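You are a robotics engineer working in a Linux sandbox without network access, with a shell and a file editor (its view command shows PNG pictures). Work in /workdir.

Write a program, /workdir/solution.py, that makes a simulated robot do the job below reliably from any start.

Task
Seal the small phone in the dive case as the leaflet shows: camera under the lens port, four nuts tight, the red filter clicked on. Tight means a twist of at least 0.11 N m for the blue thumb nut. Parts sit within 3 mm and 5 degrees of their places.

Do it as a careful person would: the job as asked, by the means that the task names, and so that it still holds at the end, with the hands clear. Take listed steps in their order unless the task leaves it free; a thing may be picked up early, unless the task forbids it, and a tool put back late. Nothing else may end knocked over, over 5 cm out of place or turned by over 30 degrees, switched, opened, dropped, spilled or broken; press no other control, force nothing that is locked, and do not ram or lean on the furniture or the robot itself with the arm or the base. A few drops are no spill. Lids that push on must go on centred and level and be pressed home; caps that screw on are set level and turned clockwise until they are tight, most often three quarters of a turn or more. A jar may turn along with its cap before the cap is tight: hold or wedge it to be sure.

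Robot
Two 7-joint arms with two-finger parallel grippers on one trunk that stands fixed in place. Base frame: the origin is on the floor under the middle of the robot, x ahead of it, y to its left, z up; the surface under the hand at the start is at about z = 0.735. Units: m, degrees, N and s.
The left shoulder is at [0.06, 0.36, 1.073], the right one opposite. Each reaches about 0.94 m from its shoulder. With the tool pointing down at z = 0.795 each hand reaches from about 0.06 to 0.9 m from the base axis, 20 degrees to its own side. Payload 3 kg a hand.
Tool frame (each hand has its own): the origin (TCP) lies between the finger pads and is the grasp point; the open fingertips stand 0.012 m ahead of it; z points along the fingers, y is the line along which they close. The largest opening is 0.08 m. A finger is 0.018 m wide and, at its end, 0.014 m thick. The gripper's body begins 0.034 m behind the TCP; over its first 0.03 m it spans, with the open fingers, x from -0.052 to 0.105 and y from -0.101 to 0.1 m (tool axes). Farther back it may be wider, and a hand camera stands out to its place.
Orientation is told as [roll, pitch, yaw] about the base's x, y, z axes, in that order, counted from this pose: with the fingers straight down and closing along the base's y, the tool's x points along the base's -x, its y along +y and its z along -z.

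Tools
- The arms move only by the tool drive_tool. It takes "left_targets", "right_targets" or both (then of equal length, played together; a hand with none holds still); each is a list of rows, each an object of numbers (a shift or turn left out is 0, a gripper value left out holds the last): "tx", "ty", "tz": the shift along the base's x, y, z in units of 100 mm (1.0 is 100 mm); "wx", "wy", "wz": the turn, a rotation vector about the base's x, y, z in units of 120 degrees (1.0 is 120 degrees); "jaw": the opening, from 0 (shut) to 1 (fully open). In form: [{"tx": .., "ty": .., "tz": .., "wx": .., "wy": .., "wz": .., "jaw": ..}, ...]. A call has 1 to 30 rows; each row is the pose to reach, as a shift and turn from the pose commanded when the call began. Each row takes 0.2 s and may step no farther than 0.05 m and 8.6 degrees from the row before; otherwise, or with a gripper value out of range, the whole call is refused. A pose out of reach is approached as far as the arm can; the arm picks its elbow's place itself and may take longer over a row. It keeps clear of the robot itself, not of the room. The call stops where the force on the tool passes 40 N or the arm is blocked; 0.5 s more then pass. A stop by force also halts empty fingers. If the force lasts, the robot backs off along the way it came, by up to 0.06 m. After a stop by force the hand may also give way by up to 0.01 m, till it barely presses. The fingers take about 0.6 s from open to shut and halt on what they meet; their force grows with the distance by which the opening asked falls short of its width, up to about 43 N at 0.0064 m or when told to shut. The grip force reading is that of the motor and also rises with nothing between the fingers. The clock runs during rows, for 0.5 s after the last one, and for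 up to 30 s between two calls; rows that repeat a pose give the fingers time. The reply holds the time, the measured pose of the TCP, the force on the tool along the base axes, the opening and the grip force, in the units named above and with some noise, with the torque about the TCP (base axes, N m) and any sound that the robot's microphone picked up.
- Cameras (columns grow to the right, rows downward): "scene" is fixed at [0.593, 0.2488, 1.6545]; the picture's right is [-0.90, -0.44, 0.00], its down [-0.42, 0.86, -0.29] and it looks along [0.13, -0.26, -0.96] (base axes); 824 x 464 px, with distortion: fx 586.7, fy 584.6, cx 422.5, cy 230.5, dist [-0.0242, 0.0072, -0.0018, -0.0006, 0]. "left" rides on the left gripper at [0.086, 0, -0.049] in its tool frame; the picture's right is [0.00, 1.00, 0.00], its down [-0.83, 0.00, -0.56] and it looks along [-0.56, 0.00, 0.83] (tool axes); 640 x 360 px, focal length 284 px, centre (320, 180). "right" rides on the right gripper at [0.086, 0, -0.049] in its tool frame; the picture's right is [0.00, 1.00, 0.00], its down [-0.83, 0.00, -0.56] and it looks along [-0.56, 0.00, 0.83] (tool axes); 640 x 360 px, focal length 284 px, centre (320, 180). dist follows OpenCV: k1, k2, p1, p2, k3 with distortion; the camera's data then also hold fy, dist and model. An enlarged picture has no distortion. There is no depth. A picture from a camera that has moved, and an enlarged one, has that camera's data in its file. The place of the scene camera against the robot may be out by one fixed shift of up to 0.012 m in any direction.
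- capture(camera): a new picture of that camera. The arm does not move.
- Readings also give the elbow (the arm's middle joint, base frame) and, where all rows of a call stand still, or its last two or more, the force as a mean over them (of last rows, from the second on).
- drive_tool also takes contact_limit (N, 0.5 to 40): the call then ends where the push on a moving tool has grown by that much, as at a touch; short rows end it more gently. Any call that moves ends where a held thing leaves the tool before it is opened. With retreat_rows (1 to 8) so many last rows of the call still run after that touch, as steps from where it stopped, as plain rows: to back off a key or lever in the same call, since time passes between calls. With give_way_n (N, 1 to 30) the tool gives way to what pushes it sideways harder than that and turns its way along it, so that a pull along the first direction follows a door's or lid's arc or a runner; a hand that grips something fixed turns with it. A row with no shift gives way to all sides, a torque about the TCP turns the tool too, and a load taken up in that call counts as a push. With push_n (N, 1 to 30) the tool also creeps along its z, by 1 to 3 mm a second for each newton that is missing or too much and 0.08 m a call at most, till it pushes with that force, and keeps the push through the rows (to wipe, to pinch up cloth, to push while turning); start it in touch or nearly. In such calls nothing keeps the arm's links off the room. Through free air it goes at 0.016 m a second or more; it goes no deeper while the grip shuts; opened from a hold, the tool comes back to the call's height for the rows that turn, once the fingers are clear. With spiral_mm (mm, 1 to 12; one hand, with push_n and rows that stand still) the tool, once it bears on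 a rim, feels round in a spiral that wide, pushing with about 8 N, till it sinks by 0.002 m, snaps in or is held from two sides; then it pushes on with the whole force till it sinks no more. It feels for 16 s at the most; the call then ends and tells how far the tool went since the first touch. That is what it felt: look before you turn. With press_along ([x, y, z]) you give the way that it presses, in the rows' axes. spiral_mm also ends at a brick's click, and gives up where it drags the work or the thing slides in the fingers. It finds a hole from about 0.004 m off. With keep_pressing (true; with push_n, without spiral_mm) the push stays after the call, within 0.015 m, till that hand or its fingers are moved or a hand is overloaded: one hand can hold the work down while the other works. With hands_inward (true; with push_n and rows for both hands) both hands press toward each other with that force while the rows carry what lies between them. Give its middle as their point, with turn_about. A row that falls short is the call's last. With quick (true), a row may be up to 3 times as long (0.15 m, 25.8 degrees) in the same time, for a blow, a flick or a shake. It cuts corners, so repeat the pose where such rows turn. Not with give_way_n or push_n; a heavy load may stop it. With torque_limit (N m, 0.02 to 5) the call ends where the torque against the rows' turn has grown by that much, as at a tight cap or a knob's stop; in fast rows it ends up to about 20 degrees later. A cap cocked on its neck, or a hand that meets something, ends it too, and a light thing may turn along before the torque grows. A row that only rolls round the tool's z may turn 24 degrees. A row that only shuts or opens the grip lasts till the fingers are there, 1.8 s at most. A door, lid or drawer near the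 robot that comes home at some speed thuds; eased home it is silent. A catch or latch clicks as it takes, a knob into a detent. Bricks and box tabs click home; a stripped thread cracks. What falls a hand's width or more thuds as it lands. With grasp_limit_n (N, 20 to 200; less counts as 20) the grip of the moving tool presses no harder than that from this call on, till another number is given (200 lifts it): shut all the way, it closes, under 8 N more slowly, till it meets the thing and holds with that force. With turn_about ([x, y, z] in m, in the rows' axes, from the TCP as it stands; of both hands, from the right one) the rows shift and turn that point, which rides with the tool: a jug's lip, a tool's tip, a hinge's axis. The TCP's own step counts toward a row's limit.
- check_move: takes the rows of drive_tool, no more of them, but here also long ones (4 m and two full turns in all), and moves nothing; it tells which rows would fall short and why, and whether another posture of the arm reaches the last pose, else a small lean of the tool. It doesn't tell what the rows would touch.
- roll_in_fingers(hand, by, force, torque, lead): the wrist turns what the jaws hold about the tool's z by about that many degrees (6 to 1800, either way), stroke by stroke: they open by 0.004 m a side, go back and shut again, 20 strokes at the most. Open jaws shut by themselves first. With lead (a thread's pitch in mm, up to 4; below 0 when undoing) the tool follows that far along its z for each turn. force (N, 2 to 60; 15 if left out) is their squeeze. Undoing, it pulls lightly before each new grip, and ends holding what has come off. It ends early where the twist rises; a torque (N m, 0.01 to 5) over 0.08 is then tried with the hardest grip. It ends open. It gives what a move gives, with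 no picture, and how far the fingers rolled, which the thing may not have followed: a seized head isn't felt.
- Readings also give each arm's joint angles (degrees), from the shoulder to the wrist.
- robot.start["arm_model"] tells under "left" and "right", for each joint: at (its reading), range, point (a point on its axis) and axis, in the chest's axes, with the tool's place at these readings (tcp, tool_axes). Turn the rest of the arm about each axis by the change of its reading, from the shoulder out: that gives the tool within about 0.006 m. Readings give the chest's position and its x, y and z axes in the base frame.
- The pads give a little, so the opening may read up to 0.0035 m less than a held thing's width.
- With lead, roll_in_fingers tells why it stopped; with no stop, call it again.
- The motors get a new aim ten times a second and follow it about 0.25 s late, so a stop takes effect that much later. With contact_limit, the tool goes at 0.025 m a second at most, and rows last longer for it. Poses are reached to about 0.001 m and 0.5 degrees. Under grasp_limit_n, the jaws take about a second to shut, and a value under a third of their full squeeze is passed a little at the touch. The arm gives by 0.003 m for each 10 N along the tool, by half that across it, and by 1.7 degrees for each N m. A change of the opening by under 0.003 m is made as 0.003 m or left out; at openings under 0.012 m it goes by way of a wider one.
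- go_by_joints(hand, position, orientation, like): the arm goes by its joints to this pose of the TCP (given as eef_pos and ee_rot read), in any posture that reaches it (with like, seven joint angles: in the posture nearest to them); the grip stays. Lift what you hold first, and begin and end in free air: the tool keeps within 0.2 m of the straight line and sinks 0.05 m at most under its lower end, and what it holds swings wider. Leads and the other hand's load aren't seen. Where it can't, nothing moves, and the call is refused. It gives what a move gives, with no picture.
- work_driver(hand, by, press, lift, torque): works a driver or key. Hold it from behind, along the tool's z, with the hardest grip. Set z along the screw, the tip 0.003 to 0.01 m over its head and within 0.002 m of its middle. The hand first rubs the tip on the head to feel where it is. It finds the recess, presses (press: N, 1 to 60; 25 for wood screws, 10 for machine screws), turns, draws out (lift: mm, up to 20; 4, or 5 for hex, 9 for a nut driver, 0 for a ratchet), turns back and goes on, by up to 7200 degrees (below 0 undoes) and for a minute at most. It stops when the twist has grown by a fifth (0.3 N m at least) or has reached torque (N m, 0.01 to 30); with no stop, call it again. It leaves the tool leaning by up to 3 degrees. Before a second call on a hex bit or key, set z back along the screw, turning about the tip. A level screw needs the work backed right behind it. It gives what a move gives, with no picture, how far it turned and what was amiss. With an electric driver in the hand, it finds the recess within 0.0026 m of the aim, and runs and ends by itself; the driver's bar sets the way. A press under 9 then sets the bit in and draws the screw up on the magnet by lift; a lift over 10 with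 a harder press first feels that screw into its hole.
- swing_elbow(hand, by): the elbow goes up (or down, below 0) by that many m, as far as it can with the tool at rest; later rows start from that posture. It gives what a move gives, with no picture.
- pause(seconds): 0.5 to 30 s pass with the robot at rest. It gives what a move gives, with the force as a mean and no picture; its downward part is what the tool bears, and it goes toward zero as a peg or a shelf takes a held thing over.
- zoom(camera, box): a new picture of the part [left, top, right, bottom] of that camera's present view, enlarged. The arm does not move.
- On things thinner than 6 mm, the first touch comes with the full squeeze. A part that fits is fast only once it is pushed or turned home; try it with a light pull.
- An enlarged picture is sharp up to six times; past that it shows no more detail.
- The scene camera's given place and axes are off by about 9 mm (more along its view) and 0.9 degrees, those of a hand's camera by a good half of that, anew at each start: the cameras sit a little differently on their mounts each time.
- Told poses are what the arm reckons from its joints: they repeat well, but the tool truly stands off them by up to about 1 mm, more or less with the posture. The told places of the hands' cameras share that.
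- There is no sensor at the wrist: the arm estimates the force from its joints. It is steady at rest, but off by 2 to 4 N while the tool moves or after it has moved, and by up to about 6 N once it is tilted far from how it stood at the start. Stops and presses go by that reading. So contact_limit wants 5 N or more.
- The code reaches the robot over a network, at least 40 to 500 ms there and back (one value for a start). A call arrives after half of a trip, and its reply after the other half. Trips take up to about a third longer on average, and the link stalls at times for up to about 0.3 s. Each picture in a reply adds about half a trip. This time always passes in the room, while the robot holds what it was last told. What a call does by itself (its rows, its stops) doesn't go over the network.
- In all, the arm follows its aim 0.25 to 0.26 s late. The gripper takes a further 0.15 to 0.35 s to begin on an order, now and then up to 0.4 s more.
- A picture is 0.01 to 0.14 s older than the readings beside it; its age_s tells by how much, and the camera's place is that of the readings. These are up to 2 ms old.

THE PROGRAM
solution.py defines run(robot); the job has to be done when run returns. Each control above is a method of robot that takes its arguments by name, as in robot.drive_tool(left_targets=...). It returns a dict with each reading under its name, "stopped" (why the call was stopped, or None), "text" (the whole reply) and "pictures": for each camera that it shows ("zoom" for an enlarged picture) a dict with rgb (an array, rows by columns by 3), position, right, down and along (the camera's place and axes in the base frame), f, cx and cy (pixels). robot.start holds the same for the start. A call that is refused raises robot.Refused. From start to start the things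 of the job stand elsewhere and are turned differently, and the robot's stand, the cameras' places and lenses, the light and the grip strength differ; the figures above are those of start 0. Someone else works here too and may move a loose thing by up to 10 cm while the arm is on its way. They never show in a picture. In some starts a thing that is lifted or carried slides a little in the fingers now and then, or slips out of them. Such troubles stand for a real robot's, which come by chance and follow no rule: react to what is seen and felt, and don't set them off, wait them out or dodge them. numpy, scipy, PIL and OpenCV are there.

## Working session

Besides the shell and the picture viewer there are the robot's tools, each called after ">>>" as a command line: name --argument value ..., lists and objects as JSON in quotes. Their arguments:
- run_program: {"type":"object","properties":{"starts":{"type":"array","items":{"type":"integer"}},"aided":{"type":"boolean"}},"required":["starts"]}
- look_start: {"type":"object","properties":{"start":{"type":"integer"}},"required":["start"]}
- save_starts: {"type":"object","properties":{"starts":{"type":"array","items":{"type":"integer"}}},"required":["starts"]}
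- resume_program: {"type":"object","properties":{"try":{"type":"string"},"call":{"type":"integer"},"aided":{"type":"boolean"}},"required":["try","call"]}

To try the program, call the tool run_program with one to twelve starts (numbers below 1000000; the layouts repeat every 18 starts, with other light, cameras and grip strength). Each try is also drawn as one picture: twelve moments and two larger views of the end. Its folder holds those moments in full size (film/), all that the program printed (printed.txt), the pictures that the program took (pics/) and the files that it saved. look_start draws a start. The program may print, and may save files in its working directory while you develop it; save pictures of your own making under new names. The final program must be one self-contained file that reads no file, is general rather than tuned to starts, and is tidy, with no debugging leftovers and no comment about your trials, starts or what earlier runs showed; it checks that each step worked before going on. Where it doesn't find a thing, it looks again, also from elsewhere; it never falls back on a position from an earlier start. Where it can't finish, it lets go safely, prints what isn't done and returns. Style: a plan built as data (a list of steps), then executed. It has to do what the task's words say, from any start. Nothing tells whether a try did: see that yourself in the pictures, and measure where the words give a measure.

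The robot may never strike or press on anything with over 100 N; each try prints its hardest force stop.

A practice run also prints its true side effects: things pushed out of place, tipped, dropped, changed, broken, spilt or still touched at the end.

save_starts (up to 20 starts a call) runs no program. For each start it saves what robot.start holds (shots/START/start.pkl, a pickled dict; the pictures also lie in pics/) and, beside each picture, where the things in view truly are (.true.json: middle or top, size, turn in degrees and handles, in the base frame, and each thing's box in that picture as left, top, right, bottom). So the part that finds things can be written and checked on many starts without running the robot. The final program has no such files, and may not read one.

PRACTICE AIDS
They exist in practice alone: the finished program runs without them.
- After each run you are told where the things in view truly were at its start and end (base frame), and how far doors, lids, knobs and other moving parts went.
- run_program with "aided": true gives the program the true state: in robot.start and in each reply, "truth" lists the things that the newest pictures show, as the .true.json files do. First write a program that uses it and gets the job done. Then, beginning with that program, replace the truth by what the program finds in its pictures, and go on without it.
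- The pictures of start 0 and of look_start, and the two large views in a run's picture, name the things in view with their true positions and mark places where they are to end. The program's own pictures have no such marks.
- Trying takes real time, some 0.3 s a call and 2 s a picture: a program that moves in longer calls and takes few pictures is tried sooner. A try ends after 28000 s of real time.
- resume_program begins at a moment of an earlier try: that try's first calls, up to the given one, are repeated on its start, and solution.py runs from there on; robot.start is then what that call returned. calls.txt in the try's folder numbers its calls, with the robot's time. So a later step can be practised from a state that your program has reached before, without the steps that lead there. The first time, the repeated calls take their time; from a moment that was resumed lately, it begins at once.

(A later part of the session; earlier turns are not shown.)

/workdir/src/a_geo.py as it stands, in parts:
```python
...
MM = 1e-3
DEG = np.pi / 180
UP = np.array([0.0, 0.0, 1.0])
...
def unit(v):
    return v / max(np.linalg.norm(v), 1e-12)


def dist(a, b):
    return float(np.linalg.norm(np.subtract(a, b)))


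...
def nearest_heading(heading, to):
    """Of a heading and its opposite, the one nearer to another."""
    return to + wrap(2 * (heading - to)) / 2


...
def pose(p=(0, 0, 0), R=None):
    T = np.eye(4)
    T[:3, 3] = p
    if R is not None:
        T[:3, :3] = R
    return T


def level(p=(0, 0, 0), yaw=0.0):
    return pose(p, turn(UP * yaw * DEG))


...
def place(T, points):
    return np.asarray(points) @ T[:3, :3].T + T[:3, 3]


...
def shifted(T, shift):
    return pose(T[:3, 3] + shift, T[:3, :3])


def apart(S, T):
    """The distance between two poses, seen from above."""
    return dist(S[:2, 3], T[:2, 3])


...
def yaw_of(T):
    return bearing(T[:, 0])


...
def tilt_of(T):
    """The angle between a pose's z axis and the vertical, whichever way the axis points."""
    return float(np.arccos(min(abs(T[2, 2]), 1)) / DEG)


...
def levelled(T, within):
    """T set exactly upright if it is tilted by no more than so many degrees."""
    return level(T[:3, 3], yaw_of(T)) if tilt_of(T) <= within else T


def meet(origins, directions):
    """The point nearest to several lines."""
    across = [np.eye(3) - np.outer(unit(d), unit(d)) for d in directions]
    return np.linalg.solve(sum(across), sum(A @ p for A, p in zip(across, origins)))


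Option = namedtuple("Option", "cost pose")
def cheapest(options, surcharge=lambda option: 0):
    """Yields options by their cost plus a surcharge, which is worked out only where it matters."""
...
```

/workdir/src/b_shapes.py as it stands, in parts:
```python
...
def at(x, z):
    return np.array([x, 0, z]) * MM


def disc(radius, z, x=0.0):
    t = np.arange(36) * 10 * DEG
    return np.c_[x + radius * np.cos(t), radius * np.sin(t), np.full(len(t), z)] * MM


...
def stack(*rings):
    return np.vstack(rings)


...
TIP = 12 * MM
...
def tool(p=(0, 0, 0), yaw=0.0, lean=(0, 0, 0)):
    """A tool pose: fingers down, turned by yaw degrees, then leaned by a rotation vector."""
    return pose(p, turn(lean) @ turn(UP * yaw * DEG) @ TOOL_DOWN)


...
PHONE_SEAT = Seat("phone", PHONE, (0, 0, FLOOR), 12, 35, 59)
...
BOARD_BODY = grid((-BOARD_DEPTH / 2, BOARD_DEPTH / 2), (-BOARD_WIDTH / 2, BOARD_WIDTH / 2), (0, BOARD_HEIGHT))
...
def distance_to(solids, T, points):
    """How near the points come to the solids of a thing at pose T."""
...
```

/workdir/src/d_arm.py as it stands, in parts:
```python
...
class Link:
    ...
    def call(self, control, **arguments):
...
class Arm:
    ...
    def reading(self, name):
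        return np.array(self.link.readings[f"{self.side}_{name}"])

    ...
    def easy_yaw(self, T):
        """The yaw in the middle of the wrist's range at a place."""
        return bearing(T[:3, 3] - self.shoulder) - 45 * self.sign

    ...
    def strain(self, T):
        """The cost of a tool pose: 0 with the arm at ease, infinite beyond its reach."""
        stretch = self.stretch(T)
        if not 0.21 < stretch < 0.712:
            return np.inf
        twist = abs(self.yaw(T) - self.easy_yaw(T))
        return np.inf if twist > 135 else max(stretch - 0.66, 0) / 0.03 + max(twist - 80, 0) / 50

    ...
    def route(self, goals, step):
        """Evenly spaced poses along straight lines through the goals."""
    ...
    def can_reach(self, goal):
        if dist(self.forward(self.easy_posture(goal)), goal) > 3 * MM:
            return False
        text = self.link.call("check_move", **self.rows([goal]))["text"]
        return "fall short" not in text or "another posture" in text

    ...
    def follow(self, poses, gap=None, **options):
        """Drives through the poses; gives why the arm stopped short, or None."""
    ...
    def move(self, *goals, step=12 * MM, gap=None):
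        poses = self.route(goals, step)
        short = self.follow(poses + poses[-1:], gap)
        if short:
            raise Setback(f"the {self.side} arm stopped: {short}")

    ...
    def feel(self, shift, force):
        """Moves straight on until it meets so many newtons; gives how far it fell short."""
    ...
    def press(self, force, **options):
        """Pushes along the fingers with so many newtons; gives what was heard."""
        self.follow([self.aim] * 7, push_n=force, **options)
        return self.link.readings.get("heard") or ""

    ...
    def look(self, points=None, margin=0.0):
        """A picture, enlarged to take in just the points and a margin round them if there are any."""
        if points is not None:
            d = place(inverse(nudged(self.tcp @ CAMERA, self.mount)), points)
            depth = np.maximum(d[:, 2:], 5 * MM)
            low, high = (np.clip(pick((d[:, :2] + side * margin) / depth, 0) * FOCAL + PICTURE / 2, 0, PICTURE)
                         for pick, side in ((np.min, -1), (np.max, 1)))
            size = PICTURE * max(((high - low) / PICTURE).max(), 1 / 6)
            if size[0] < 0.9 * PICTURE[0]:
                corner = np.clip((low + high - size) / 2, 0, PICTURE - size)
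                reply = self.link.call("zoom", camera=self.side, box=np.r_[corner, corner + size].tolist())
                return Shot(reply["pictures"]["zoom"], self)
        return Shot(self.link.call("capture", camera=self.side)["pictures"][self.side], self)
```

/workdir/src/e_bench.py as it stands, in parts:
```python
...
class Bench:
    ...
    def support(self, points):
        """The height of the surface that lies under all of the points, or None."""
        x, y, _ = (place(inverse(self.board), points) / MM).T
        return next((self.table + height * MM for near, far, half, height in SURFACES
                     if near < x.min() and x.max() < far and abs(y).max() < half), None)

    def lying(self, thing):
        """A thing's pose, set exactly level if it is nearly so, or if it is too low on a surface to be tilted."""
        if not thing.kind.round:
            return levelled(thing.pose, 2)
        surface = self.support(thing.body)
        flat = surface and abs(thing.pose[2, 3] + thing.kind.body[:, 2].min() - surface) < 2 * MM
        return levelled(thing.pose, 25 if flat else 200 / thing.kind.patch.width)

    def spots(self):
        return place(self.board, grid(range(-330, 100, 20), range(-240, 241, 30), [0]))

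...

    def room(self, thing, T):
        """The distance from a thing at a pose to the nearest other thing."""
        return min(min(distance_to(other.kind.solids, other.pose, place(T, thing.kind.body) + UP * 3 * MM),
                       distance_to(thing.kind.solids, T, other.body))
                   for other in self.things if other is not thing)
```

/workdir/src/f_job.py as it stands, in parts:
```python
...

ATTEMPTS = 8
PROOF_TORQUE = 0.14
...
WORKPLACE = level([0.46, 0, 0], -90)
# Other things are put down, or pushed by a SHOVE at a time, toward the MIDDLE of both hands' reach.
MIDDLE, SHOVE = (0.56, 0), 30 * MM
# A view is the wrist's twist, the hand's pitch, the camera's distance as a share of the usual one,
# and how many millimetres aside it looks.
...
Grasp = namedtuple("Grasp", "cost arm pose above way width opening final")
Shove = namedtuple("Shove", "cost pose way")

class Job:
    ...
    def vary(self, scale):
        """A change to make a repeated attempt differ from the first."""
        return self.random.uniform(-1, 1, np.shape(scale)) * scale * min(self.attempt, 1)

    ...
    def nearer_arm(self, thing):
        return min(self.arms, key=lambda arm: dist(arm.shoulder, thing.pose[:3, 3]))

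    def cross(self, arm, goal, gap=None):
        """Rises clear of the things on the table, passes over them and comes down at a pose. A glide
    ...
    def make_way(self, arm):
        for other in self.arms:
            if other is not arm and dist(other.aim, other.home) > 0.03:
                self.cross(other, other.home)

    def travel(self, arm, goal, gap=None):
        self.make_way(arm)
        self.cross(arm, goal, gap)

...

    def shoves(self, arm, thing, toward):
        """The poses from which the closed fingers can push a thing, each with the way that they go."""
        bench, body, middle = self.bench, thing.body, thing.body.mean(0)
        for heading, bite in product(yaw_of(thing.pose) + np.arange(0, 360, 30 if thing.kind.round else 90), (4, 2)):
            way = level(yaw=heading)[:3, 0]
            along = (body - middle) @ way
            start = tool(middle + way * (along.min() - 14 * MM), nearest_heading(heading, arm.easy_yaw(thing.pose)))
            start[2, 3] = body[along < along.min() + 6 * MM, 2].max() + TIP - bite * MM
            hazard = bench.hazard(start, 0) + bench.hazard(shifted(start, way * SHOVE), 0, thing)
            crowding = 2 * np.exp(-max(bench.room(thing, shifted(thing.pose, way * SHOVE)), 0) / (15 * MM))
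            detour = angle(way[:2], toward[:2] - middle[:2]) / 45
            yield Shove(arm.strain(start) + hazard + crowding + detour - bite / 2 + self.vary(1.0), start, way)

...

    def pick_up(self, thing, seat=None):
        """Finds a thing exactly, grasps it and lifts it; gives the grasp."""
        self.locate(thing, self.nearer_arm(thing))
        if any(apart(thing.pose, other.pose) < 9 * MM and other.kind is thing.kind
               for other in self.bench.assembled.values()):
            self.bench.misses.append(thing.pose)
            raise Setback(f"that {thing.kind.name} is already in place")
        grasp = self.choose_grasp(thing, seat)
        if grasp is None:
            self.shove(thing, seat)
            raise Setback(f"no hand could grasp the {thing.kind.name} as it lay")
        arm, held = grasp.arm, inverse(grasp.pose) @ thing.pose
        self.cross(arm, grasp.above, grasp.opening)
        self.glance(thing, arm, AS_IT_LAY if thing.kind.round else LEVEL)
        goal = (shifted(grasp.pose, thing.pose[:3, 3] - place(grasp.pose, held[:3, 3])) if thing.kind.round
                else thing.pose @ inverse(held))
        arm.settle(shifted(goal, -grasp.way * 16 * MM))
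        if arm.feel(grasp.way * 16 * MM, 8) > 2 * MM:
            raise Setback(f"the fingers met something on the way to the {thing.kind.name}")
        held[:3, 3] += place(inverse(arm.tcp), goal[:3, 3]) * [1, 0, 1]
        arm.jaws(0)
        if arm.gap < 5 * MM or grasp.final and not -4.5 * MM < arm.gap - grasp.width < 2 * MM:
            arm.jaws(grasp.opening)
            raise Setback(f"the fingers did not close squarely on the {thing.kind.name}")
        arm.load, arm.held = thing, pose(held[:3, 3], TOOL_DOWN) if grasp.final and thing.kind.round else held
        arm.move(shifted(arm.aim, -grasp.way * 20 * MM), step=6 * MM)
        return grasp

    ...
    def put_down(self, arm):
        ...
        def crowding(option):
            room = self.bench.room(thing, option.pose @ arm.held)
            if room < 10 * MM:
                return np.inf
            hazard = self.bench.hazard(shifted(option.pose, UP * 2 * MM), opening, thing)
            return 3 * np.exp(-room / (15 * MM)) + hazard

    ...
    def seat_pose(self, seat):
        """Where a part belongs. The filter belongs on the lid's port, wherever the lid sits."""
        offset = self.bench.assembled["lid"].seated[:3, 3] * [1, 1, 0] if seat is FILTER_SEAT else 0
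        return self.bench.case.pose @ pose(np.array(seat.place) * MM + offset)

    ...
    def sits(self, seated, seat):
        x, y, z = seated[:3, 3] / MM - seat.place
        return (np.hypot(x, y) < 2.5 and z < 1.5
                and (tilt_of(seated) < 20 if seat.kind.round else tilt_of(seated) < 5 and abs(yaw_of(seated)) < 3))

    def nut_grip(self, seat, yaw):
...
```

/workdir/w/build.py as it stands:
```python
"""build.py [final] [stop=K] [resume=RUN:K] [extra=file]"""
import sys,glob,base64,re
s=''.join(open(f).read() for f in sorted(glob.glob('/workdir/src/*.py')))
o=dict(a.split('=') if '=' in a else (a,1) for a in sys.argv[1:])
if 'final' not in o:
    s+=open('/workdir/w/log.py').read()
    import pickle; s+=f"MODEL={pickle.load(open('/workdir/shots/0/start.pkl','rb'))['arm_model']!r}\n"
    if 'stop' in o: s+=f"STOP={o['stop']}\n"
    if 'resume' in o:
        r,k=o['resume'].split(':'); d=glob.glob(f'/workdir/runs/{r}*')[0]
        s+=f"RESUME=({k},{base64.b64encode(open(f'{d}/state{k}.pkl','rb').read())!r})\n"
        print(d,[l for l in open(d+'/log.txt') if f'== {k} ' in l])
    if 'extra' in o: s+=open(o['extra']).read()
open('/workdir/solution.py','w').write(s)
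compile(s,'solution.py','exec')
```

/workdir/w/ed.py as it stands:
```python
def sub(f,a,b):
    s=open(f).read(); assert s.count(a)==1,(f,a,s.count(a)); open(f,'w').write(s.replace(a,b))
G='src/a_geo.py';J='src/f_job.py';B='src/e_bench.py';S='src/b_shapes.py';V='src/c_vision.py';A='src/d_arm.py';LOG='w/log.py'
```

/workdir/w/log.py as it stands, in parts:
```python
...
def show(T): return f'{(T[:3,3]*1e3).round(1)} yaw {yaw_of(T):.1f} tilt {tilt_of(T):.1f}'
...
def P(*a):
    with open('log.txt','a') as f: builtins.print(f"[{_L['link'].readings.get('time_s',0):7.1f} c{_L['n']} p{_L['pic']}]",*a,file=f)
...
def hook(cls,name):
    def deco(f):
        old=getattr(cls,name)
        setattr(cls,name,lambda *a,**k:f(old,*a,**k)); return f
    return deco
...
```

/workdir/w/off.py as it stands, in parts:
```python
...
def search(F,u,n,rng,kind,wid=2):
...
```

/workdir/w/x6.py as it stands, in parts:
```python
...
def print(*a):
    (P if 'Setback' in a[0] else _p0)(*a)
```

```bash
cd /workdir; grep -n -B8 -A3 "refused" runs/039_start2/log.txt | cut -c1-260; for s in 0 5; do echo == $s; grep -E "fit housing|Setback|grasp|==" runs/039_start$s/log.txt | awk '{print}' | cut -c1-150 | python -c "
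import sys,re,numpy as np
L=sys.stdin.read().split('\n'); last=None
for i,l in enumerate(L):
    m=re.search(r'fit housing q \S+ \[(.*?)\]',l)
    if m:
        p=np.array(m.group(1).split(),float)
        if last is not None and np.linalg.norm(p-last)>8: print('\n'.join(L[max(i-4,0):i+1])); print('--')
        last=p
"; done
```

```text
100-[  657.1 c436 p120]    feel right 14.0 short 0.0 F [-1.   0.2 -1.1] gap 0.0279
101-[  704.3 c437 p120]    roll_in_fingers ['fingers rolled: 587.0', 'strokes: 7', 'stopped: the twist at the wrist rose to the torque asked for']
102-[  715.3 c446 p124]   fit housing q 0.94 [393.1 -18.5 735.2] yaw -92.3 tilt 0.4 | d [-0.2 -1.1 -0.4] 
103-[  715.3 c446 p124]   fit nut q 1.00 [428.3 -93.1 761.4] yaw -52.9 tilt 1.8 | d [-1.1 -1.7  0.1] 
104-[  715.3 c446 p124]   measured nut [73.1 38.1 26.1] yaw 39.4 tilt 1.8
105-[  715.3 c446 p124] == 9 set nut 2 on its stud  (real 369 s, table 735.3)
106-[  725.4 c453 p126]   fit nut q 0.91 [496.  307.9 744.6] yaw 114.4 tilt 27.1 | d [ 1.   1.1 -2.2] 
107-[  733.4 c459 p126]    glide right [475.5 306.7 821.5] yaw -4.1 tilt 27.1 [ 43.9   7.   -2.1 137.5 -16.4  32.5 -28.5] [ 29.  50. -15. -62.   0.   4. -71.] low 894 err 346.9 t 0.0 real 0.1
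108:[  733.4 c459 p126] Setback at 'set nut 2 on its stud': go_by_joints was refused: it found no way there; nothing moved
109-[  758.0 c481 p134]   board q 0.95
110-[  758.0 c481 p134]   board [630.8 126.9 735.3] yaw -2.9 tilt 0.0 | housing [393. -19.]; phone [394. -18.]; lid [393. -19.]; nut [428. -93.]; nut [772. 267.]; nut [585. 324.]; nut [496. 307.]; filter [499. 237.]
111-[  767.0 c487 p136]   fit housing q 0.95 [393.1 -18.6 734.8] yaw -92.2 tilt 0.4 | d [ 0.  -0.  -0.4] 
112-[  777.7 c494 p138]   fit nut q 0.99 [496.1 308.1 744.8] yaw -100.9 tilt 26.6 | d [ 0.6  1.2 -2. ] 
113-[  785.2 c503 p138]    glide right [476.5 303.8 821.1] yaw -162.7 tilt 26.6 [ 43.9   6.7  -2.3 138.5 -16.4  30.1  51.8] [ 29.  48. -14. -59.   2.   0.   8.] low 896 err 343.4 t 0.0 real 0.1
114:[  785.2 c503 p138] Setback at 'set nut 2 on its stud': go_by_joints was refused: it found no way there; nothing moved
115-[  811.6 c525 p146]   board q 0.95
116-[  811.6 c525 p146]   board [630.8 125.8 735.3] yaw -3.0 tilt 0.0 | housing [393. -19.]; phone [394. -18.]; lid [393. -19.]; nut [428. -93.]; nut [772. 266.]; nut [585. 324.]; nut [495. 307.]; filter [500. 236.]
117-[  821.4 c531 p148]   fit housing q 0.98 [393.4 -18.8 735.3] yaw -92.2 tilt 0.2 | d [ 0.3 -0.2  0.4] 
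== 0
[  101.3 c80 p30]   fit housing q 0.83 [749.5   0.5 739.4] yaw -2.8 tilt 0.1 | d [ 0.9  0.8 -1.7] 
[  114.1 c87 p32]   fit housing q 0.81 [748.7  -0.3 740.8] yaw -2.6 tilt 0.2 | d [-0.8 -0.8  1.5] 
[  125.0 c94 p33]   fit housing q 0.78 [749.4  -0.2 739.4] yaw -2.9 tilt 0.2 | d [ 0.6  0.1 -1.4] 
[  133.5 c98 p33]   grasp housing right cost 5.0 final False lean 0 yaw 87 stretch 0.636 open 33 gap 20.4 grip 42.8 held [ -0.2 -72.5  22.8] 0
[  162.4 c113 p35]   fit housing q 0.59 [463.1  13.5 734.3] yaw -89.7 tilt 0.2 | d [-0.6  0.7 -0.4] 
--
[  314.6 c213 p60]   fit housing q 0.61 [465.1  13.8 735. ] yaw -89.6 tilt 3.1 | d [ 0.9 -0.4  0. ] 
[  322.8 c219 p62]   fit housing q 0.86 [463.5  13.9 735.2] yaw -89.5 tilt 0.3 | d [-1.5  0.   0.2] 
[  331.4 c225 p63]   fit housing q 0.91 [463.7  13.7 735.5] yaw -89.4 tilt 0.3 | d [ 0.2 -0.2  0.3] 
[  340.2 c229 p63]   grasp housing left cost 4.9 final False lean 0 yaw -180 stretch 0.414 open 33 gap 20.4 grip 43.2 held [ 0.3 72.5 21.9] 0
[  367.7 c244 p65]   fit housing q 0.94 [444.2 -46.8 735.2] yaw -90.0 tilt 0.5 | d [1.  0.9 0.2] 
--
== 5
[   93.0 c80 p30]   fit housing q 0.96 [792.4 -42.4 740.3] yaw 76.7 tilt 0.4 | d [-0.2  1.8 -0.4] 
[  101.0 c86 p32]   fit housing q 0.95 [792.5 -42.5 740.1] yaw 76.7 tilt 0.3 | d [ 0.1 -0.1 -0.2] 
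[  106.5 c92 p33]   fit housing q 0.88 [792.8 -42.2 739.9] yaw 76.7 tilt 0.1 | d [ 0.3  0.3 -0.3] 
[  114.4 c96 p33]   grasp housing right cost 5.2 final False lean 7 yaw -13 stretch 0.657 open 33 gap 20.5 grip 32.3 held [ 2.9 72.5 23.3] 7
[  144.1 c111 p35]   fit housing q 0.76 [451.1   4.8 734.3] yaw -90.1 tilt 0.1 | d [-1.1  0.2 -0.3] 
--
[  285.1 c211 p60]   fit housing q 0.68 [453.    5.4 736.1] yaw -90.5 tilt 2.7 | d [ 1.8 -1.1  1. ] 
[  292.5 c217 p62]   fit housing q 0.80 [451.7   5.2 735.8] yaw -90.2 tilt 0.2 | d [-1.4 -0.2 -0.3] 
[  300.3 c223 p63]   fit housing q 0.93 [451.1   4.8 736.1] yaw -90.1 tilt 0.1 | d [-0.5 -0.4  0.3] 
[  308.3 c227 p63]   grasp housing left cost 4.9 final False lean 0 yaw -180 stretch 0.410 open 33 gap 20.5 grip 31.7 held [-0.5 72.5 21.8] 0
[  334.2 c242 p65]   fit housing q 0.95 [431.9 -53.3 735.3] yaw -90.0 tilt 0.4 | d [0.6 1.5 0.1] 
--
```

```bash
cd /workdir; cp -r src w/src_v5; cat > w/e1.py <<'E'
exec(open('w/ed.py').read())
sub(G,'''def meet(origins, directions):''','''def space(a, b):
    """The distance between two convex shapes, seen from above; below 0 if they overlap."""
    t = np.arange(0, 360, 0.5) * DEG
    ways = np.stack([np.cos(t), np.sin(t), np.zeros_like(t)])
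    return float(((a @ ways).min(0) - (b @ ways).max(0)).max())


def meet(origins, directions):''')
sub(A,'''        """The cost of a tool pose: 0 with the arm at ease, infinite beyond its reach."""
        stretch = self.stretch(T)
        if not 0.21 < stretch < 0.712:
''','''        """The cost of a tool pose: 0 with the arm at ease, infinite beyond its reach or near the other's home."""
        stretch = self.stretch(T)
        if not 0.21 < stretch < 0.712 or dist(T[:2, 3] * [1, -1], self.home[:2, 3]) < 0.2:
''')
sub(A,'''        """A picture, enlarged to take in just the points and a margin round them if there are any."""
''','''        """A picture with the arm at rest, enlarged to just the points and a margin round them if there are any."""
        self.link.call("pause", seconds=0.5)
''')
sub(B,'''        if not thing.kind.round:
            return levelled(thing.pose, 2)
        surface = self.support(thing.body)
        flat = surface and abs(thing.pose[2, 3] + thing.kind.body[:, 2].min() - surface) < 2 * MM
        return levelled(thing.pose, 25 if flat else 200 / thing.kind.patch.width)
''','''        surface = self.support(thing.body)
        flat = surface and abs(thing.pose[2, 3] + thing.kind.body[:, 2].min() - surface) < 2 * MM
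        if thing.kind.round:
            return levelled(thing.pose, 25 if flat else 200 / thing.kind.patch.width)
        return levelled(thing.pose, 4 if flat else 2)
''')
sub(B,'''        """The distance from a thing at a pose to the nearest other thing."""
        return min(min(distance_to(other.kind.solids, other.pose, place(T, thing.kind.body) + UP * 3 * MM),
                       distance_to(thing.kind.solids, T, other.body))
                   for other in self.things if other is not thing)
''','''        """The distance from a thing at a pose to the nearest other one that does not lie under it."""
        body = place(T, thing.kind.body)
        others = [other.body for other in self.things if other is not thing] + [place(self.board, BOARD_BODY)]
        return min((space(body, other) for other in others if other[:, 2].max() > body[:, 2].min() + 2.5 * MM),
                   default=np.inf)
''')
sub(J,'ATTEMPTS = 8','ATTEMPTS = 12')
sub(J,'''# Other things are put down, or pushed by a SHOVE at a time, toward the MIDDLE of both hands' reach.
MIDDLE, SHOVE = (0.56, 0), 30 * MM
''','''# Other things are put down or pushed toward the middle of both hands' reach.
MIDDLE = (0.56, 0)
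''')
sub(J,'Shove = namedtuple("Shove", "cost pose way")','Shove = namedtuple("Shove", "cost pose shift")')
s=open(J).read(); a=s.index('    def shoves('); b=s.index('    def pick_up(')
open(J,'w').write(s[:a]+'''    def shoves(self, arm, thing, seat):
        """The ways to push a thing with the closed fingers: into its seat if it lies askew there, else
        into the open without driving it against anything."""
        bench, body, middle = self.bench, thing.body, thing.body.mean(0)
        askew = seat is PHONE_SEAT and apart(thing.pose, self.seat_pose(seat)) < 25 * MM
        headings = yaw_of(thing.pose) + np.arange(0, 360, 30 if thing.kind.round else 90)
        for heading, length, bite in product(headings, (5, 10, 20, 40, 70, 110), (4, 2)):
            way = level(yaw=heading)[:3, 0]
            along = (body - middle) @ way
            start = tool(middle + way * (along.min() - 14 * MM), nearest_heading(heading, arm.easy_yaw(thing.pose)))
            start[2, 3] = body[along < along.min() + 6 * MM, 2].max() + TIP - bite * MM
            shifts = np.linspace(0, way * length * MM, length // 10 + 2)
            end, rooms = shifted(thing.pose, shifts[-1]), [bench.room(thing, shifted(thing.pose, s)) for s in shifts]
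            outcome = (apart(end, self.seat_pose(seat)) / (3 * MM) if askew
                       else np.clip(5 - rooms[-1] / (6 * MM), 0, 8) + dist(end[:2, 3], MIDDLE) / 0.1
                       + 10 * (min(rooms) < min(rooms[0], 0) - 4 * MM))
            hazard = bench.hazard(start, 0) + max(bench.hazard(shifted(start, s), 0, thing) for s in shifts)
            strain = max(arm.strain(shifted(start, s)) for s in shifts)
            yield Shove(outcome + hazard + strain + length / 100 - bite / 2 + self.vary(1.0),
                        start, shifts[-1] + way * 5 * MM)

    def shove(self, thing, seat):
        arm = self.nearer_arm(thing)
        self.make_way(arm)
        for shove in cheapest(list(self.shoves(arm, thing, seat))):
            if arm.can_reach(shove.pose):
                self.cross(arm, shifted(shove.pose, UP * 20 * MM), 0)
                if arm.feel(-UP * 20 * MM, 8) < 2 * MM:
                    arm.feel(shove.shift, 8)
                    arm.move(shifted(arm.aim, -unit(shove.shift) * 3 * MM))
                return

'''+s[b:])
sub(J,'''        return (np.hypot(x, y) < 2.5 and z < 1.5
                and (tilt_of(seated) < 20 if seat.kind.round else tilt_of(seated) < 5 and abs(yaw_of(seated)) < 3))
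''','''        if seat.kind.round:
            return np.hypot(x, y) < 3 and z < 2
        return np.hypot(x, y) < 2.5 and z < 1.5 and tilt_of(seated) < 5 and abs(yaw_of(seated)) < 3
''')
E
python w/e1.py; python w/build.py; ls w/*.py | tr '\n' ' '; sed -n '70,140p' w/log.py; cat w/off3.py
```

```text
w/ba.py w/build.py w/dev.py w/e1.py w/e2.py w/e3.py w/e3h.py w/e4.py w/e5.py w/e5h.py w/ed.py w/fh.py w/fh2.py w/fk.py w/fl.py w/fl2.py w/kin.py w/lib0.py w/log.py w/mont.py w/off.py w/off2.py w/off3.py w/offl.py w/picmap.py w/r2.py w/t1.py w/t10.py w/t11.py w/t12.py w/t13.py w/t14.py w/t15.py w/t16.py w/t17.py w/t18.py w/t19.py w/t2.py w/t20.py w/t21.py w/t3.py w/t4.py w/t5.py w/t6.py w/t7.py w/t8.py w/t9.py w/tile.py w/top.py w/verbose.py w/x1.py w/x2.py w/x3.py w/x4.py w/x5.py w/x6.py _FITS=[]
@hook(Shot,'__init__')
def _(old,self,picture,arm):
    old(self,picture,arm); self.n=_L['pic']
def _rec(f):
    def g(shots,*a):
        _L['depth']=_L.get('depth',0)+1
        try: r=f(shots,*a)
        finally: _L['depth']-=1
        if not _L['depth']:
            b=[x.name if isinstance(x,Kind) else [tuple(e) for e in x] if isinstance(x,list) else x for x in a]
            pickle.dump((f.__name__,_L['n'],[(s.n,s.mount,zlib.compress(s.blind.tobytes())) for s in shots],b,tuple(r)),open('fits.pkl','ab'))
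        return r
    return g
fit_edges=_rec(fit_edges); find_part=_rec(find_part)
_fb=find_board
def find_board(shots,z):
    f=_fb(shots,z); P(f'  board q {f.quality:.2f}'); return f
def _state(job):
    b=job.bench; t=lambda t:(t.kind.name,t.pose,t.seated)
    return dict(mount=[a.mount for a in job.arms],table=b.table,board=b.board,case=t(b.case) if b.case else None,loose=[t(x) for x in b.loose],assembled={k:t(x) for k,x in b.assembled.items()},brought=job.case_brought,shoulder=[a.shoulder for a in job.arms])
def _restore(job,s):
    K={k.name:k for k in (CASE,PHONE,LID,NUT,FILTER)}; b=job.bench
    def t(e):
        x=Thing(K[e[0]],e[1]); x.seated=e[2]; return x
    for a,m in zip(job.arms,s['mount']): a.mount=m
    b.table,b.board,b.case,b.loose,b.assembled,job.case_brought=s['table'],s['board'],t(s['case']),[t(e) for e in s['loose']],{k:t(e) for k,e in s['assembled'].items()},s['brought']
    if b.assembled: b.case.kind=CLOSED_CASE if 'lid' in b.assembled else FILLED_CASE
_co=carry_out
def carry_out(job,step):
    k=[s.task for s in PLAN].index(step.task); _L.setdefault('link',job.arms[0].link)
    if RESUME:
        if k<RESUME[0]: return True
        if k==RESUME[0]: _restore(job,pickle.loads(base64.b64decode(RESUME[1])))
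    if k>=STOP: return True
    _L['cal']='calibrate' in step.task
    P(f'== {k} {step.task}  (real {time.time()-_L["t0"]:.0f} s, table {job.bench.table*1e3:.1f})')
    pickle.dump(_state(job),open(f'state{k}.pkl','wb'))
    return _co(job,step)
_run=run
def run(robot):
    _L.update(n=0,pic=0,t0=time.time())
    robot.start.setdefault("arm_model",MODEL)
    _run(robot); P(f'end real {time.time()-_L["t0"]:.0f} s')
VERBOSE=False; RESUME=None; STOP=99
import glob,json,pickle,sys
exec(''.join(open(f).read() for f in sorted(glob.glob('/workdir/src/*.py'))))
np.set_printoptions(suppress=True,linewidth=200)
def show(T): return f'{(T[:3,3]*1e3).round(2)} yaw {yaw_of(T):.1f} tilt {tilt_of(T):.1f}'
class FA: pass
def load(p,mount,gap=.028):
    p=glob.glob(p+'_*.json')[0][:-5]
    j=json.load(open(p+'.json')); a=FA(); a.mount=np.array(mount); a.gap=gap
    j['rgb']=cv2.imread(p+'.png')[:,:,::-1]
    axes=np.stack([j[k] for k in ("right","down","along")],1)
    a.tcp=pose(j['position'],axes)@inverse(CAMERA)
    return Shot(j,a)
def draw(name,shot,T,edges,up=1,colour=(255,0,255),im=None):
    if im is None:
        im=np.ascontiguousarray(shot.rgb[:,:,::-1].astype(np.uint8)); im[shot.blind>0]//=2
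        im=cv2.resize(im,None,fx=up,fy=up,interpolation=cv2.INTER_CUBIC)
    for e in edges:
        P,_=outline(shot,T,e.corners,shot.eye)
        for q in np.clip((shot.project(place(T,P))+.5)*up-.5,-1000,3000): cv2.circle(im,tuple(np.round(q*8).astype(int).tolist()),8,colour,-1,cv2.LINE_AA,3)
    if name: cv2.imwrite('/workdir/w/'+name+'.png',im)
    return im
```

```bash
cd /workdir; cat w/x5.py; cat > w/x7.py <<'E'
@hook(Job,'shove')
def _(old,self,thing,seat):
    arm=self.nearer_arm(thing); t=time.process_time()
    o=sorted(self.shoves(arm,thing,seat),key=lambda s:s.cost)
    P('  shoves',[(round(s.cost,1),(s.shift[:2]*1e3).round().tolist()) for s in o[:6]],round(time.process_time()-t,1))
    old(self,thing,seat)
E
cat w/x7.py >> w/log.py; python w/build.py resume=039_start7:5 extra=w/x5.py stop=6
```

```text
_r0=run
def run(robot):
    global _restore
    old=_restore
    def new(job,s):
        old(job,s); job.survey()
    _restore=new
    _r0(robot)
/workdir/runs/039_start7 ["[  186.6 c159 p47] == 5 lay the phone in, camera at the port's end  (real 112 s, table 735.1)\n"]
```

>>> resume_program --try "039_start7" --call 181 --aided true

```text
start 7: the program ran to its end; ended at 1065 s after 665 calls; force stops 0; side effects: none; picture: runs/040_start7/film.png
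truly, at the start (base frame, m): dive housing middle [0.65, -0.011, 0.756], turned -93.0 degrees; small teal phone middle [0.681, 0.141, 0.745], turned 91.0 degrees; clear housing lid middle [0.686, -0.207, 0.75], turned 147.0 degrees; blue thumb nut middle [0.533, 0.072, 0.746], turned 127.0 degrees; blue thumb nut middle [0.512, 0.031, 0.746], turned 70.0 degrees; blue thumb nut middle [0.526, 0.232, 0.746], turned 157.0 degrees; blue thumb nut middle [0.784, 0.01, 0.744], turned -109.0 degrees; red lens filter middle [0.524, 0.163, 0.747], turned 35.0 degrees; dive case board middle [0.642, -0.01, 0.738], turned -93.0 degrees; dive case leaflet middle [0.941, -0.022, 0.868], turned -82.0 degrees
truly, at the end (base frame, m): dive housing middle [0.404, 0.004, 0.75], turned -175.0 degrees; small teal phone middle [0.47, 0.024, 0.749], turned -175.0 degrees; clear housing lid middle [0.686, -0.207, 0.75], turned 147.0 degrees; blue thumb nut middle [0.533, 0.072, 0.746], turned 127.0 degrees; blue thumb nut middle [0.518, 0.031, 0.746], turned 65.0 degrees; blue thumb nut middle [0.526, 0.232, 0.746], turned 157.0 degrees; blue thumb nut middle [0.784, 0.01, 0.744], turned -110.0 degrees; red lens filter middle [0.524, 0.163, 0.747], turned 35.0 degrees
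Setback at 'lay the phone in, camera at the port's end': no hand could grasp the phone as it lay
Setback at 'lay the phone in, camera at the port's end': no hand could grasp the phone as it lay
Setback at 'lay the phone in, camera at the port's end': no hand could grasp the phone as it lay
Setback at 'lay the phone in, camera at the port's end': no hand could grasp the phone as it lay
Setback at 'lay the phone in, camera at the port's end': no hand could grasp the phone as it lay
Setback at 'lay the phone in, camera at the port's end': no hand could grasp the phone as it lay
Setback at 'lay the phone in, camera at the port's end': no hand could grasp the phone as it lay
Setback at 'lay the phone in, camera at the port's end': no hand could grasp the phone as it lay
Setback at 'lay the phone in, camera at the port's end': no hand could grasp the phone as it lay
Setback at 'lay the phone in, camera at the port's end': no hand could grasp the phone as it lay
Setback at 'lay the phone in, camera at the port's end': no hand could grasp the phone as it lay
Setback at 'lay the phone in, camera at the port's end': no hand could grasp the phone as it lay
Not done: lay the phone in, camera at the port's end; put the lid on, port over the camera; set nut 1 on its stud; screw nut 1 down; set nut 2 on its
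```

```bash
cd /workdir; grep -E "shoves|fit phone|feel|fit housing" runs/040_start7/log.txt | cut -c1-260 | head -40
```

```text
[  262.5 c37 p10]   fit phone q 1.00 [473.3  30.8 746. ] yaw -95.0 tilt 20.5 | d [-2.3  0.6 -5. ] 
[  262.5 c37 p10]   shoves [(np.float64(5.8), [15.0, -1.0]), (np.float64(6.6), [10.0, -1.0]), (np.float64(6.8), [15.0, -1.0]), (np.float64(7.2), [25.0, -2.0]), (np.float64(7.4), [1.0, 10.0]), (np.float64(7.5), [10.0, 115.0])] 0.3
[  271.6 c42 p10]    feel left 20.0 short 0.0 F [ 0.3 -0.7  1.7] gap 0.0
[  274.4 c43 p10]    feel left 15.0 short 0.0 F [-1.9 -0.6  1.2] gap 0.0
[  323.6 c85 p20]   fit housing q 0.77 [410.9   0.7 735.1] yaw -89.8 tilt 0.1 | d [-0.9 -0.3 -0.1] 
[  332.2 c93 p22]   fit phone q 0.99 [479.   30.5 744.5] yaw -93.4 tilt 18.7 | d [-4.2  0.2  3.4] 
[  332.2 c93 p22]   shoves [(np.float64(5.7), [10.0, -1.0]), (np.float64(6.2), [-1.0, -15.0]), (np.float64(6.3), [3.0, 45.0]), (np.float64(6.4), [-1.0, -10.0]), (np.float64(6.4), [1.0, 25.0]), (np.float64(6.7), [-1.0, -25.0])] 0.3
[  341.8 c98 p22]    feel left 20.0 short 0.0 F [0.  0.1 2.5] gap 0.0
[  343.8 c99 p22]    feel left 10.0 short 0.0 F [-5.5 -0.3  2.8] gap 0.0
[  394.7 c141 p32]   fit housing q 0.59 [413.1   1.  735.6] yaw -89.8 tilt 1.5 | d [2.1 0.3 0.6] 
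[  404.2 c149 p34]   fit phone q 1.00 [479.9  30.  744.2] yaw -92.4 tilt 18.9 | d [-4.6  0.4  3.2] 
[  404.2 c149 p34]   shoves [(np.float64(4.7), [10.0, -0.0]), (np.float64(5.6), [0.0, 10.0]), (np.float64(6.3), [-1.0, -15.0]), (np.float64(6.3), [15.0, -1.0]), (np.float64(6.5), [1.0, 15.0]), (np.float64(6.5), [2.0, 45.0])] 0.3
[  413.3 c154 p34]    feel left 20.0 short 0.0 F [-0.9 -1.4  2.5] gap 0.0
[  415.3 c155 p34]    feel left 10.0 short 0.0 F [-7.6 -2.4  3. ] gap 0.0
[  464.2 c197 p44]   fit housing q 0.75 [411.2   0.9 735.5] yaw -89.8 tilt 0.4 | d [-1.9 -0.  -0.2] 
[  473.1 c205 p46]   fit phone q 0.99 [480.   30.1 744.4] yaw -92.3 tilt 18.6 | d [-4.4 -0.7  3.3] 
[  473.1 c205 p46]   shoves [(np.float64(5.4), [-0.0, -10.0]), (np.float64(5.6), [-1.0, -25.0]), (np.float64(5.8), [2.0, 45.0]), (np.float64(5.9), [1.0, 25.0]), (np.float64(5.9), [-2.0, -45.0]), (np.float64(6.2), [15.0, -1.0])] 0.3
[  482.7 c210 p46]    feel left 20.0 short 0.0 F [ 1.  -0.8  1.4] gap 0.0
[  485.1 c211 p46]    feel left 10.0 short 2.3 F [-0.9 -1.1  1.2] gap 0.0
[  535.0 c253 p56]   fit housing q 0.57 [412.5   0.9 735.3] yaw -89.9 tilt 1.1 | d [ 1.3 -0.1 -0.2] 
[  543.6 c261 p58]   fit phone q 1.00 [480.   30.3 744.9] yaw -92.3 tilt 19.0 | d [-4.7  0.3  3.8] 
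[  543.6 c261 p58]   shoves [(np.float64(4.9), [10.0, -0.0]), (np.float64(5.3), [-0.0, -10.0]), (np.float64(5.6), [15.0, -1.0]), (np.float64(6.1), [3.0, 75.0]), (np.float64(6.3), [-1.0, -15.0]), (np.float64(6.4), [15.0, -1.0])] 0.3
[  553.2 c266 p58]    feel left 20.0 short 0.0 F [ 1.4 -1.2  1.4] gap 0.0
[  555.2 c267 p58]    feel left 10.0 short 0.0 F [0.2 0.5 1.2] gap 0.0
[  603.9 c309 p68]   fit housing q 0.53 [409.3  -0.5 734.6] yaw -88.6 tilt 0.1 | d [-3.2 -1.4 -0.7] 
[  612.9 c317 p70]   fit phone q 1.00 [478.   30.5 743.7] yaw -90.3 tilt 18.7 | d [-4.2 -0.1  2.6] 
[  612.9 c317 p70]   shoves [(np.float64(5.1), [10.0, -0.0]), (np.float64(5.2), [-0.0, -25.0]), (np.float64(5.3), [0.0, 10.0]), (np.float64(6.0), [-0.0, -10.0]), (np.float64(6.0), [-0.0, -75.0]), (np.float64(6.0), [0.0, 15.0])] 0.3
[  623.0 c322 p70]    feel left 20.0 short 0.0 F [ 0.3 -0.8  2. ] gap 0.0
[  625.8 c323 p70]    feel left 10.0 short 0.0 F [ 0.1 -0.6  0.8] gap 0.0
[  672.8 c364 p80]   fit housing q 0.75 [410.2  -0.1 735.3] yaw -88.5 tilt 0.6 | d [0.9 0.5 0.7] 
[  684.2 c373 p82]   fit phone q 1.00 [477.9  25.3 744.1] yaw -90.5 tilt 18.9 | d [-4.1  0.   3. ] 
[  684.2 c373 p82]   shoves [(np.float64(5.7), [0.0, 15.0]), (np.float64(5.8), [-0.0, -15.0]), (np.float64(6.1), [-0.0, -45.0]), (np.float64(6.1), [10.0, -0.0]), (np.float64(6.2), [1.0, 115.0]), (np.float64(6.2), [-0.0, -25.0])] 0.3
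[  693.6 c378 p82]    feel left 20.0 short 0.0 F [-0.9  0.   1.9] gap 0.0
[  695.6 c379 p82]    feel left 10.0 short 0.0 F [-3.7 -1.3  1.5] gap 0.0
[  745.6 c420 p92]   fit housing q 0.63 [410.2  -0.  735.2] yaw -88.6 tilt 0.5 | d [-0.   0.  -0.1] 
[  756.9 c429 p94]   fit phone q 1.00 [479.7  26.1 744.2] yaw -92.4 tilt 18.8 | d [-4.4  0.   3.2] 
[  756.9 c429 p94]   shoves [(np.float64(4.8), [10.0, -0.0]), (np.float64(5.2), [-0.0, -10.0]), (np.float64(5.5), [-1.0, -15.0]), (np.float64(5.6), [3.0, 75.0]), (np.float64(5.7), [15.0, -1.0]), (np.float64(5.9), [2.0, 45.0])] 0.4
[  766.7 c434 p94]    feel left 20.0 short 0.0 F [ 1.  -0.1  2.5] gap 0.0
[  768.7 c435 p94]    feel left 10.0 short 0.0 F [-1.4 -1.8  2.2] gap 0.0
[  816.7 c476 p104]   fit housing q 0.77 [410.1   0.2 735.4] yaw -88.5 tilt 0.3 | d [-0.1  0.2  0.2] 
```

```bash
cd /workdir; cat > w/e1.py <<'E'
exec(open('w/ed.py').read())
sub(G,'''def space(a, b):
    """The distance between two convex shapes, seen from above; below 0 if they overlap."""
    t = np.arange(0, 360, 0.5) * DEG
    ways = np.stack([np.cos(t), np.sin(t), np.zeros_like(t)])
    return float(((a @ ways).min(0) - (b @ ways).max(0)).max())
''','''def compass(step, start=0.0):
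    """Level directions all round, so many degrees apart."""
    t = (start + np.arange(0, 360, step)) * DEG
    return np.stack([np.cos(t), np.sin(t), np.zeros_like(t)], 1)


def space(a, b):
    """The distance between two convex shapes, seen from above; below 0 if they overlap."""
    ways = compass(0.5).T
    return float(((a @ ways).min(0) - (b @ ways).max(0)).max())
''')
sub(S,'''    t = np.arange(36) * 10 * DEG
    return np.c_[x + radius * np.cos(t), radius * np.sin(t), np.full(len(t), z)] * MM
''','''    return at(x, z) + compass(10) * radius * MM
''')
s=open(B).read(); a=s.index('    def room(')
open(B,'w').write(s[:a]+'''    def room(self, thing, T):
        """The distances from a thing at a pose to the board and to the other things; 1 for what lies under it."""
        body = place(T, thing.kind.body)
        others = [place(self.board, BOARD_BODY)] + [other.body for other in self.things if other is not thing]
        return np.array([space(body, other) if other[:, 2].max() > body[:, 2].min() + 2.5 * MM else 1
                         for other in others])

''')
sub(J,'''            room = self.bench.room(thing, option.pose @ arm.held)
''','''            room = self.bench.room(thing, option.pose @ arm.held).min()
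''')
sub(J,'Shove = namedtuple("Shove", "cost pose shift")\n','')
sub(J,'put down or pushed toward','put down or dragged toward')
s=open(J).read(); a=s.index('    def shoves('); b=s.index('    def pick_up(')
open(J,'w').write(s[:a]+'''    def ways_out(self, arm, thing, start):
        """The poses to which a tool may drag a thing. It should come clear without running into anything."""
        before = self.bench.room(thing, thing.pose)
        for way in compass(15, yaw_of(self.bench.board)):
            bump = 0
            for length in np.arange(15, 200, 15) * MM:
                T, end = shifted(start, way * length), shifted(thing.pose, way * length)
                room = self.bench.room(thing, end)
                bump = max(bump, (np.minimum(before, 0) - room).max() / (2 * MM),
                           self.bench.hazard(T, 0, thing) + arm.strain(T))
                crowding = np.clip(1 - room / (30 * MM), 0, 1).sum()
                yield Option(bump + 6 * crowding + (length + dist(end[:2, 3], MIDDLE)) / 0.1 + self.vary(0.5), T)

    def drag(self, thing, seat):
        """Presses on a thing with the closed fingertips and drags it: into its seat if it lies askew
        there, else into the open."""
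        arm = self.nearer_arm(thing)
        start = tool(thing.body.mean(0), arm.easy_yaw(thing.pose))
        start[2, 3] += np.ptp(thing.kind.body[:, 2]) / 2 + TIP
        if seat is PHONE_SEAT and apart(thing.pose, self.seat_pose(seat)) < 25 * MM:
            shift = (self.seat_pose(seat) - thing.pose)[:3, 3] * [1, 1, 0]
        else:
            shift = (min(self.ways_out(arm, thing, start), key=lambda option: option.cost).pose - start)[:3, 3]
        self.travel(arm, shifted(start, UP * 20 * MM), 0)
        if arm.feel(-UP * 30 * MM, 7):
            arm.press(7)
            arm.follow(arm.route([shifted(arm.aim, shift)], 4 * MM), push_n=7)

'''+s[b:])
sub(J,'self.shove(thing, seat)','self.drag(thing, seat)')
s=open('w/log.py').read(); a=s.index("@hook(Job,'shove')")
open('w/log.py','w').write(s[:a]+'''@hook(Job,'ways_out')
def _(old,self,arm,thing,start):
    t=time.process_time(); o=sorted(old(self,arm,thing,start),key=lambda s:s.cost)
    P('  drags',[(round(float(s.cost),1),((s.pose-start)[:2,3]*1e3).round().tolist()) for s in o[:6]],round(time.process_time()-t,1))
    return o
@hook(Job,'drag')
def _(old,self,thing,seat):
    old(self,thing,seat); a=self.nearer_arm(thing); P('  dragged to',show(a.tcp),a.reading('ft_force'))
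''')
E
python w/e1.py; tail -c 300 src/e_bench.py | cat -A | tail -4; python w/build.py resume=039_start7:5 extra=w/x5.py stop=6
```

```text
        others = [place(self.board, BOARD_BODY)] + [other.body for other in self.things if other is not thing]$
        return np.array([space(body, other) if other[:, 2].max() > body[:, 2].min() + 2.5 * MM else 1$
                         for other in others])$
$
/workdir/runs/039_start7 ["[  186.6 c159 p47] == 5 lay the phone in, camera at the port's end  (real 112 s, table 735.1)\n"]
```

>>> resume_program --try "039_start7" --call 181 --aided true

```text
start 7: the program ran to its end; ended at 387 s after 130 calls; force stops 0; side effects: none; picture: runs/041_start7/film.png
truly, at the start (base frame, m): dive housing middle [0.65, -0.011, 0.756], turned -93.0 degrees; small teal phone middle [0.681, 0.141, 0.745], turned 91.0 degrees; clear housing lid middle [0.686, -0.207, 0.75], turned 147.0 degrees; blue thumb nut middle [0.533, 0.072, 0.746], turned 127.0 degrees; blue thumb nut middle [0.512, 0.031, 0.746], turned 70.0 degrees; blue thumb nut middle [0.526, 0.232, 0.746], turned 157.0 degrees; blue thumb nut middle [0.784, 0.01, 0.744], turned -109.0 degrees; red lens filter middle [0.524, 0.163, 0.747], turned 35.0 degrees; dive case board middle [0.642, -0.01, 0.738], turned -93.0 degrees; dive case leaflet middle [0.941, -0.022, 0.868], turned -82.0 degrees
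truly, at the end (base frame, m): dive housing middle [0.412, 0.007, 0.75], turned -180.0 degrees; small teal phone middle [0.412, 0.0, 0.743], turned -180.0 degrees; clear housing lid middle [0.687, -0.207, 0.75], turned 147.0 degrees; blue thumb nut middle [0.533, 0.071, 0.746], turned 127.0 degrees; blue thumb nut middle [0.522, 0.027, 0.746], turned 74.0 degrees; blue thumb nut middle [0.526, 0.232, 0.746], turned 157.0 degrees; blue thumb nut middle [0.784, 0.01, 0.744], turned -110.0 degrees; red lens filter middle [0.524, 0.163, 0.747], turned 35.0 degrees; dive case board middle [0.642, -0.011, 0.738], turned -93.0 degrees
Setback at 'lay the phone in, camera at the port's end': no hand could grasp the phone as it lay
Done: the phone is sealed in, four nuts are tight and the filter is clicked on.
```

```bash
cd /workdir; grep -E "drag|fit phone|feel|fit housing|press|grasp|measured" runs/041_start7/log.txt | cut -c1-260 | head -50
```

```text
[  262.4 c37 p10]   fit phone q 1.00 [473.2  30.8 746. ] yaw -95.0 tilt 20.5 | d [-2.6  0.6 -5.1] 
[  262.4 c37 p10]   drags [(12.2, [-8.0, -195.0]), (14.7, [-4.0, -90.0]), (14.9, [-4.0, -105.0]), (14.9, [-8.0, -180.0]), (15.2, [-5.0, -120.0]), (15.5, [-6.0, -135.0])] 0.4
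[  271.4 c41 p10]    feel left 30.0 short 16.0 F [0.9 0.6 2.1] gap 0.0
[  273.4 c42 p10]    press 7 {} moved [ 0.   0.  -0.1] 
[  285.0 c45 p10]   dragged to [ 466.7 -164.6  759.7] yaw 96.7 tilt 0.1 [-1.9 -0.1  1.5]
[  285.0 c45 p10] Setback at 'lay the phone in, camera at the port's end': no hand could grasp the phone as it lay
[  333.8 c86 p20]   fit housing q 0.92 [411.    0.2 734.8] yaw -89.8 tilt 0.2 | d [-0.9 -0.8 -0.4] 
[  345.2 c95 p22]   fit phone q 0.88 [498.3 -96.4 740.2] yaw -89.9 tilt 9.7 | d [  7.8  -8.1 -20.8] 
[  352.4 c102 p23]   fit phone q 1.00 [498.  -96.3 740.2] yaw -89.9 tilt 9.8 | d [-0.3  0.1 -0. ] 
[  356.7 c104 p23]    feel right 16.0 short 0.0 F [-1.1 -0.5 -1.2] gap 0.0685
[  360.2 c106 p23]   grasp phone right cost 1.5 final True lean 10 yaw 90 stretch 0.412 open 68 gap 55.2 grip 26.1 held [ 0.1  0.  16. ] 0
[  365.2 c111 p24]   fit phone q 1.00 [410.7  -0.4 773.9] yaw -89.8 tilt 0.3 | d [ 0.1 -0.7  0.5] 
[  366.4 c113 p25]   fit housing q 0.99 [411.7   0.2 735.4] yaw -89.7 tilt 0.2 | d [0.7 0.1 0.7] 
[  371.4 c115 p25]    feel right 18.0 short 2.5 F [ 0.5 -0.7 -0.9] gap 0.0552
[  386.6 c130 p29]   fit housing q 0.76 [411.8   0.6 734.9] yaw -89.7 tilt 0.6 | d [ 0.1  0.4 -0.5] 
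[  386.6 c130 p29]   fit phone q 1.00 [412.1   1.  739. ] yaw -89.9 tilt 0.3 | d [ 0.4  0.8 -0.4] 
[  386.6 c130 p29]   measured phone [-0.4  0.4  4. ] yaw -0.2 tilt 0.3
```

```bash
cd /workdir; head -3 runs/037_start45/log.txt; head -3 runs/037_start45/calls.txt; grep -n "Setback" runs/036_start45/log.txt | head -3; grep -c . runs/037_start45/calls.txt; grep -n "^18[0-9] \|^17[5-9] " runs/036_start45/calls.txt; python w/build.py resume=036_start45:5 extra=w/x5.py stop=6
```

```text
[  364.5 c18 p8]   board q 0.87
[  364.5 c18 p8]   board [ 689.1 -144.   735.6] yaw -0.0 tilt 0.0 | housing [396.   7.]; phone [549.  25.]; lid [ 706. -317.]; nut [614.  49.]; nut [620. -22.]; nut [829. -50.]; nut [576.  65.]; filter [548. 120.]
[  364.5 c18 p8] == 5 lay the phone in, camera at the port's end  (real 8 s, table 735.6)
1 1.4 s go_by_joints
2 3.4 s drive_tool
3 4.8 s go_by_joints
19:[  128.6 c101 p33] Setback at 'bring the housing within reach of both hands': the housing slipped out of the fingers
46:[  315.5 c229 p63] Setback at 'lay the phone in, camera at the port's end': the phone slipped out of the fingers
51:[  363.7 c265 p75] Setback at 'lay the phone in, camera at the port's end': no hand can grasp the phone
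350
175:175 232.1 s check_move
176:176 234.6 s go_by_joints
177:177 234.8 s zoom
178:178 235.2 s check_move
179:179 238.2 s go_by_joints
180:180 238.4 s zoom
181:181 240.4 s drive_tool
182:182 243.6 s go_by_joints
183:183 245.5 s drive_tool
184:184 249.7 s drive_tool
185:185 251.0 s drive_tool
186:186 253.0 s drive_tool
187:187 255.2 s go_by_joints
188:188 255.5 s check_move
189:189 258.3 s go_by_joints
/workdir/runs/036_start45 ["[  287.0 c210 p60] == 5 lay the phone in, camera at the port's end  (real 150 s, table 735.6)\n"]
```

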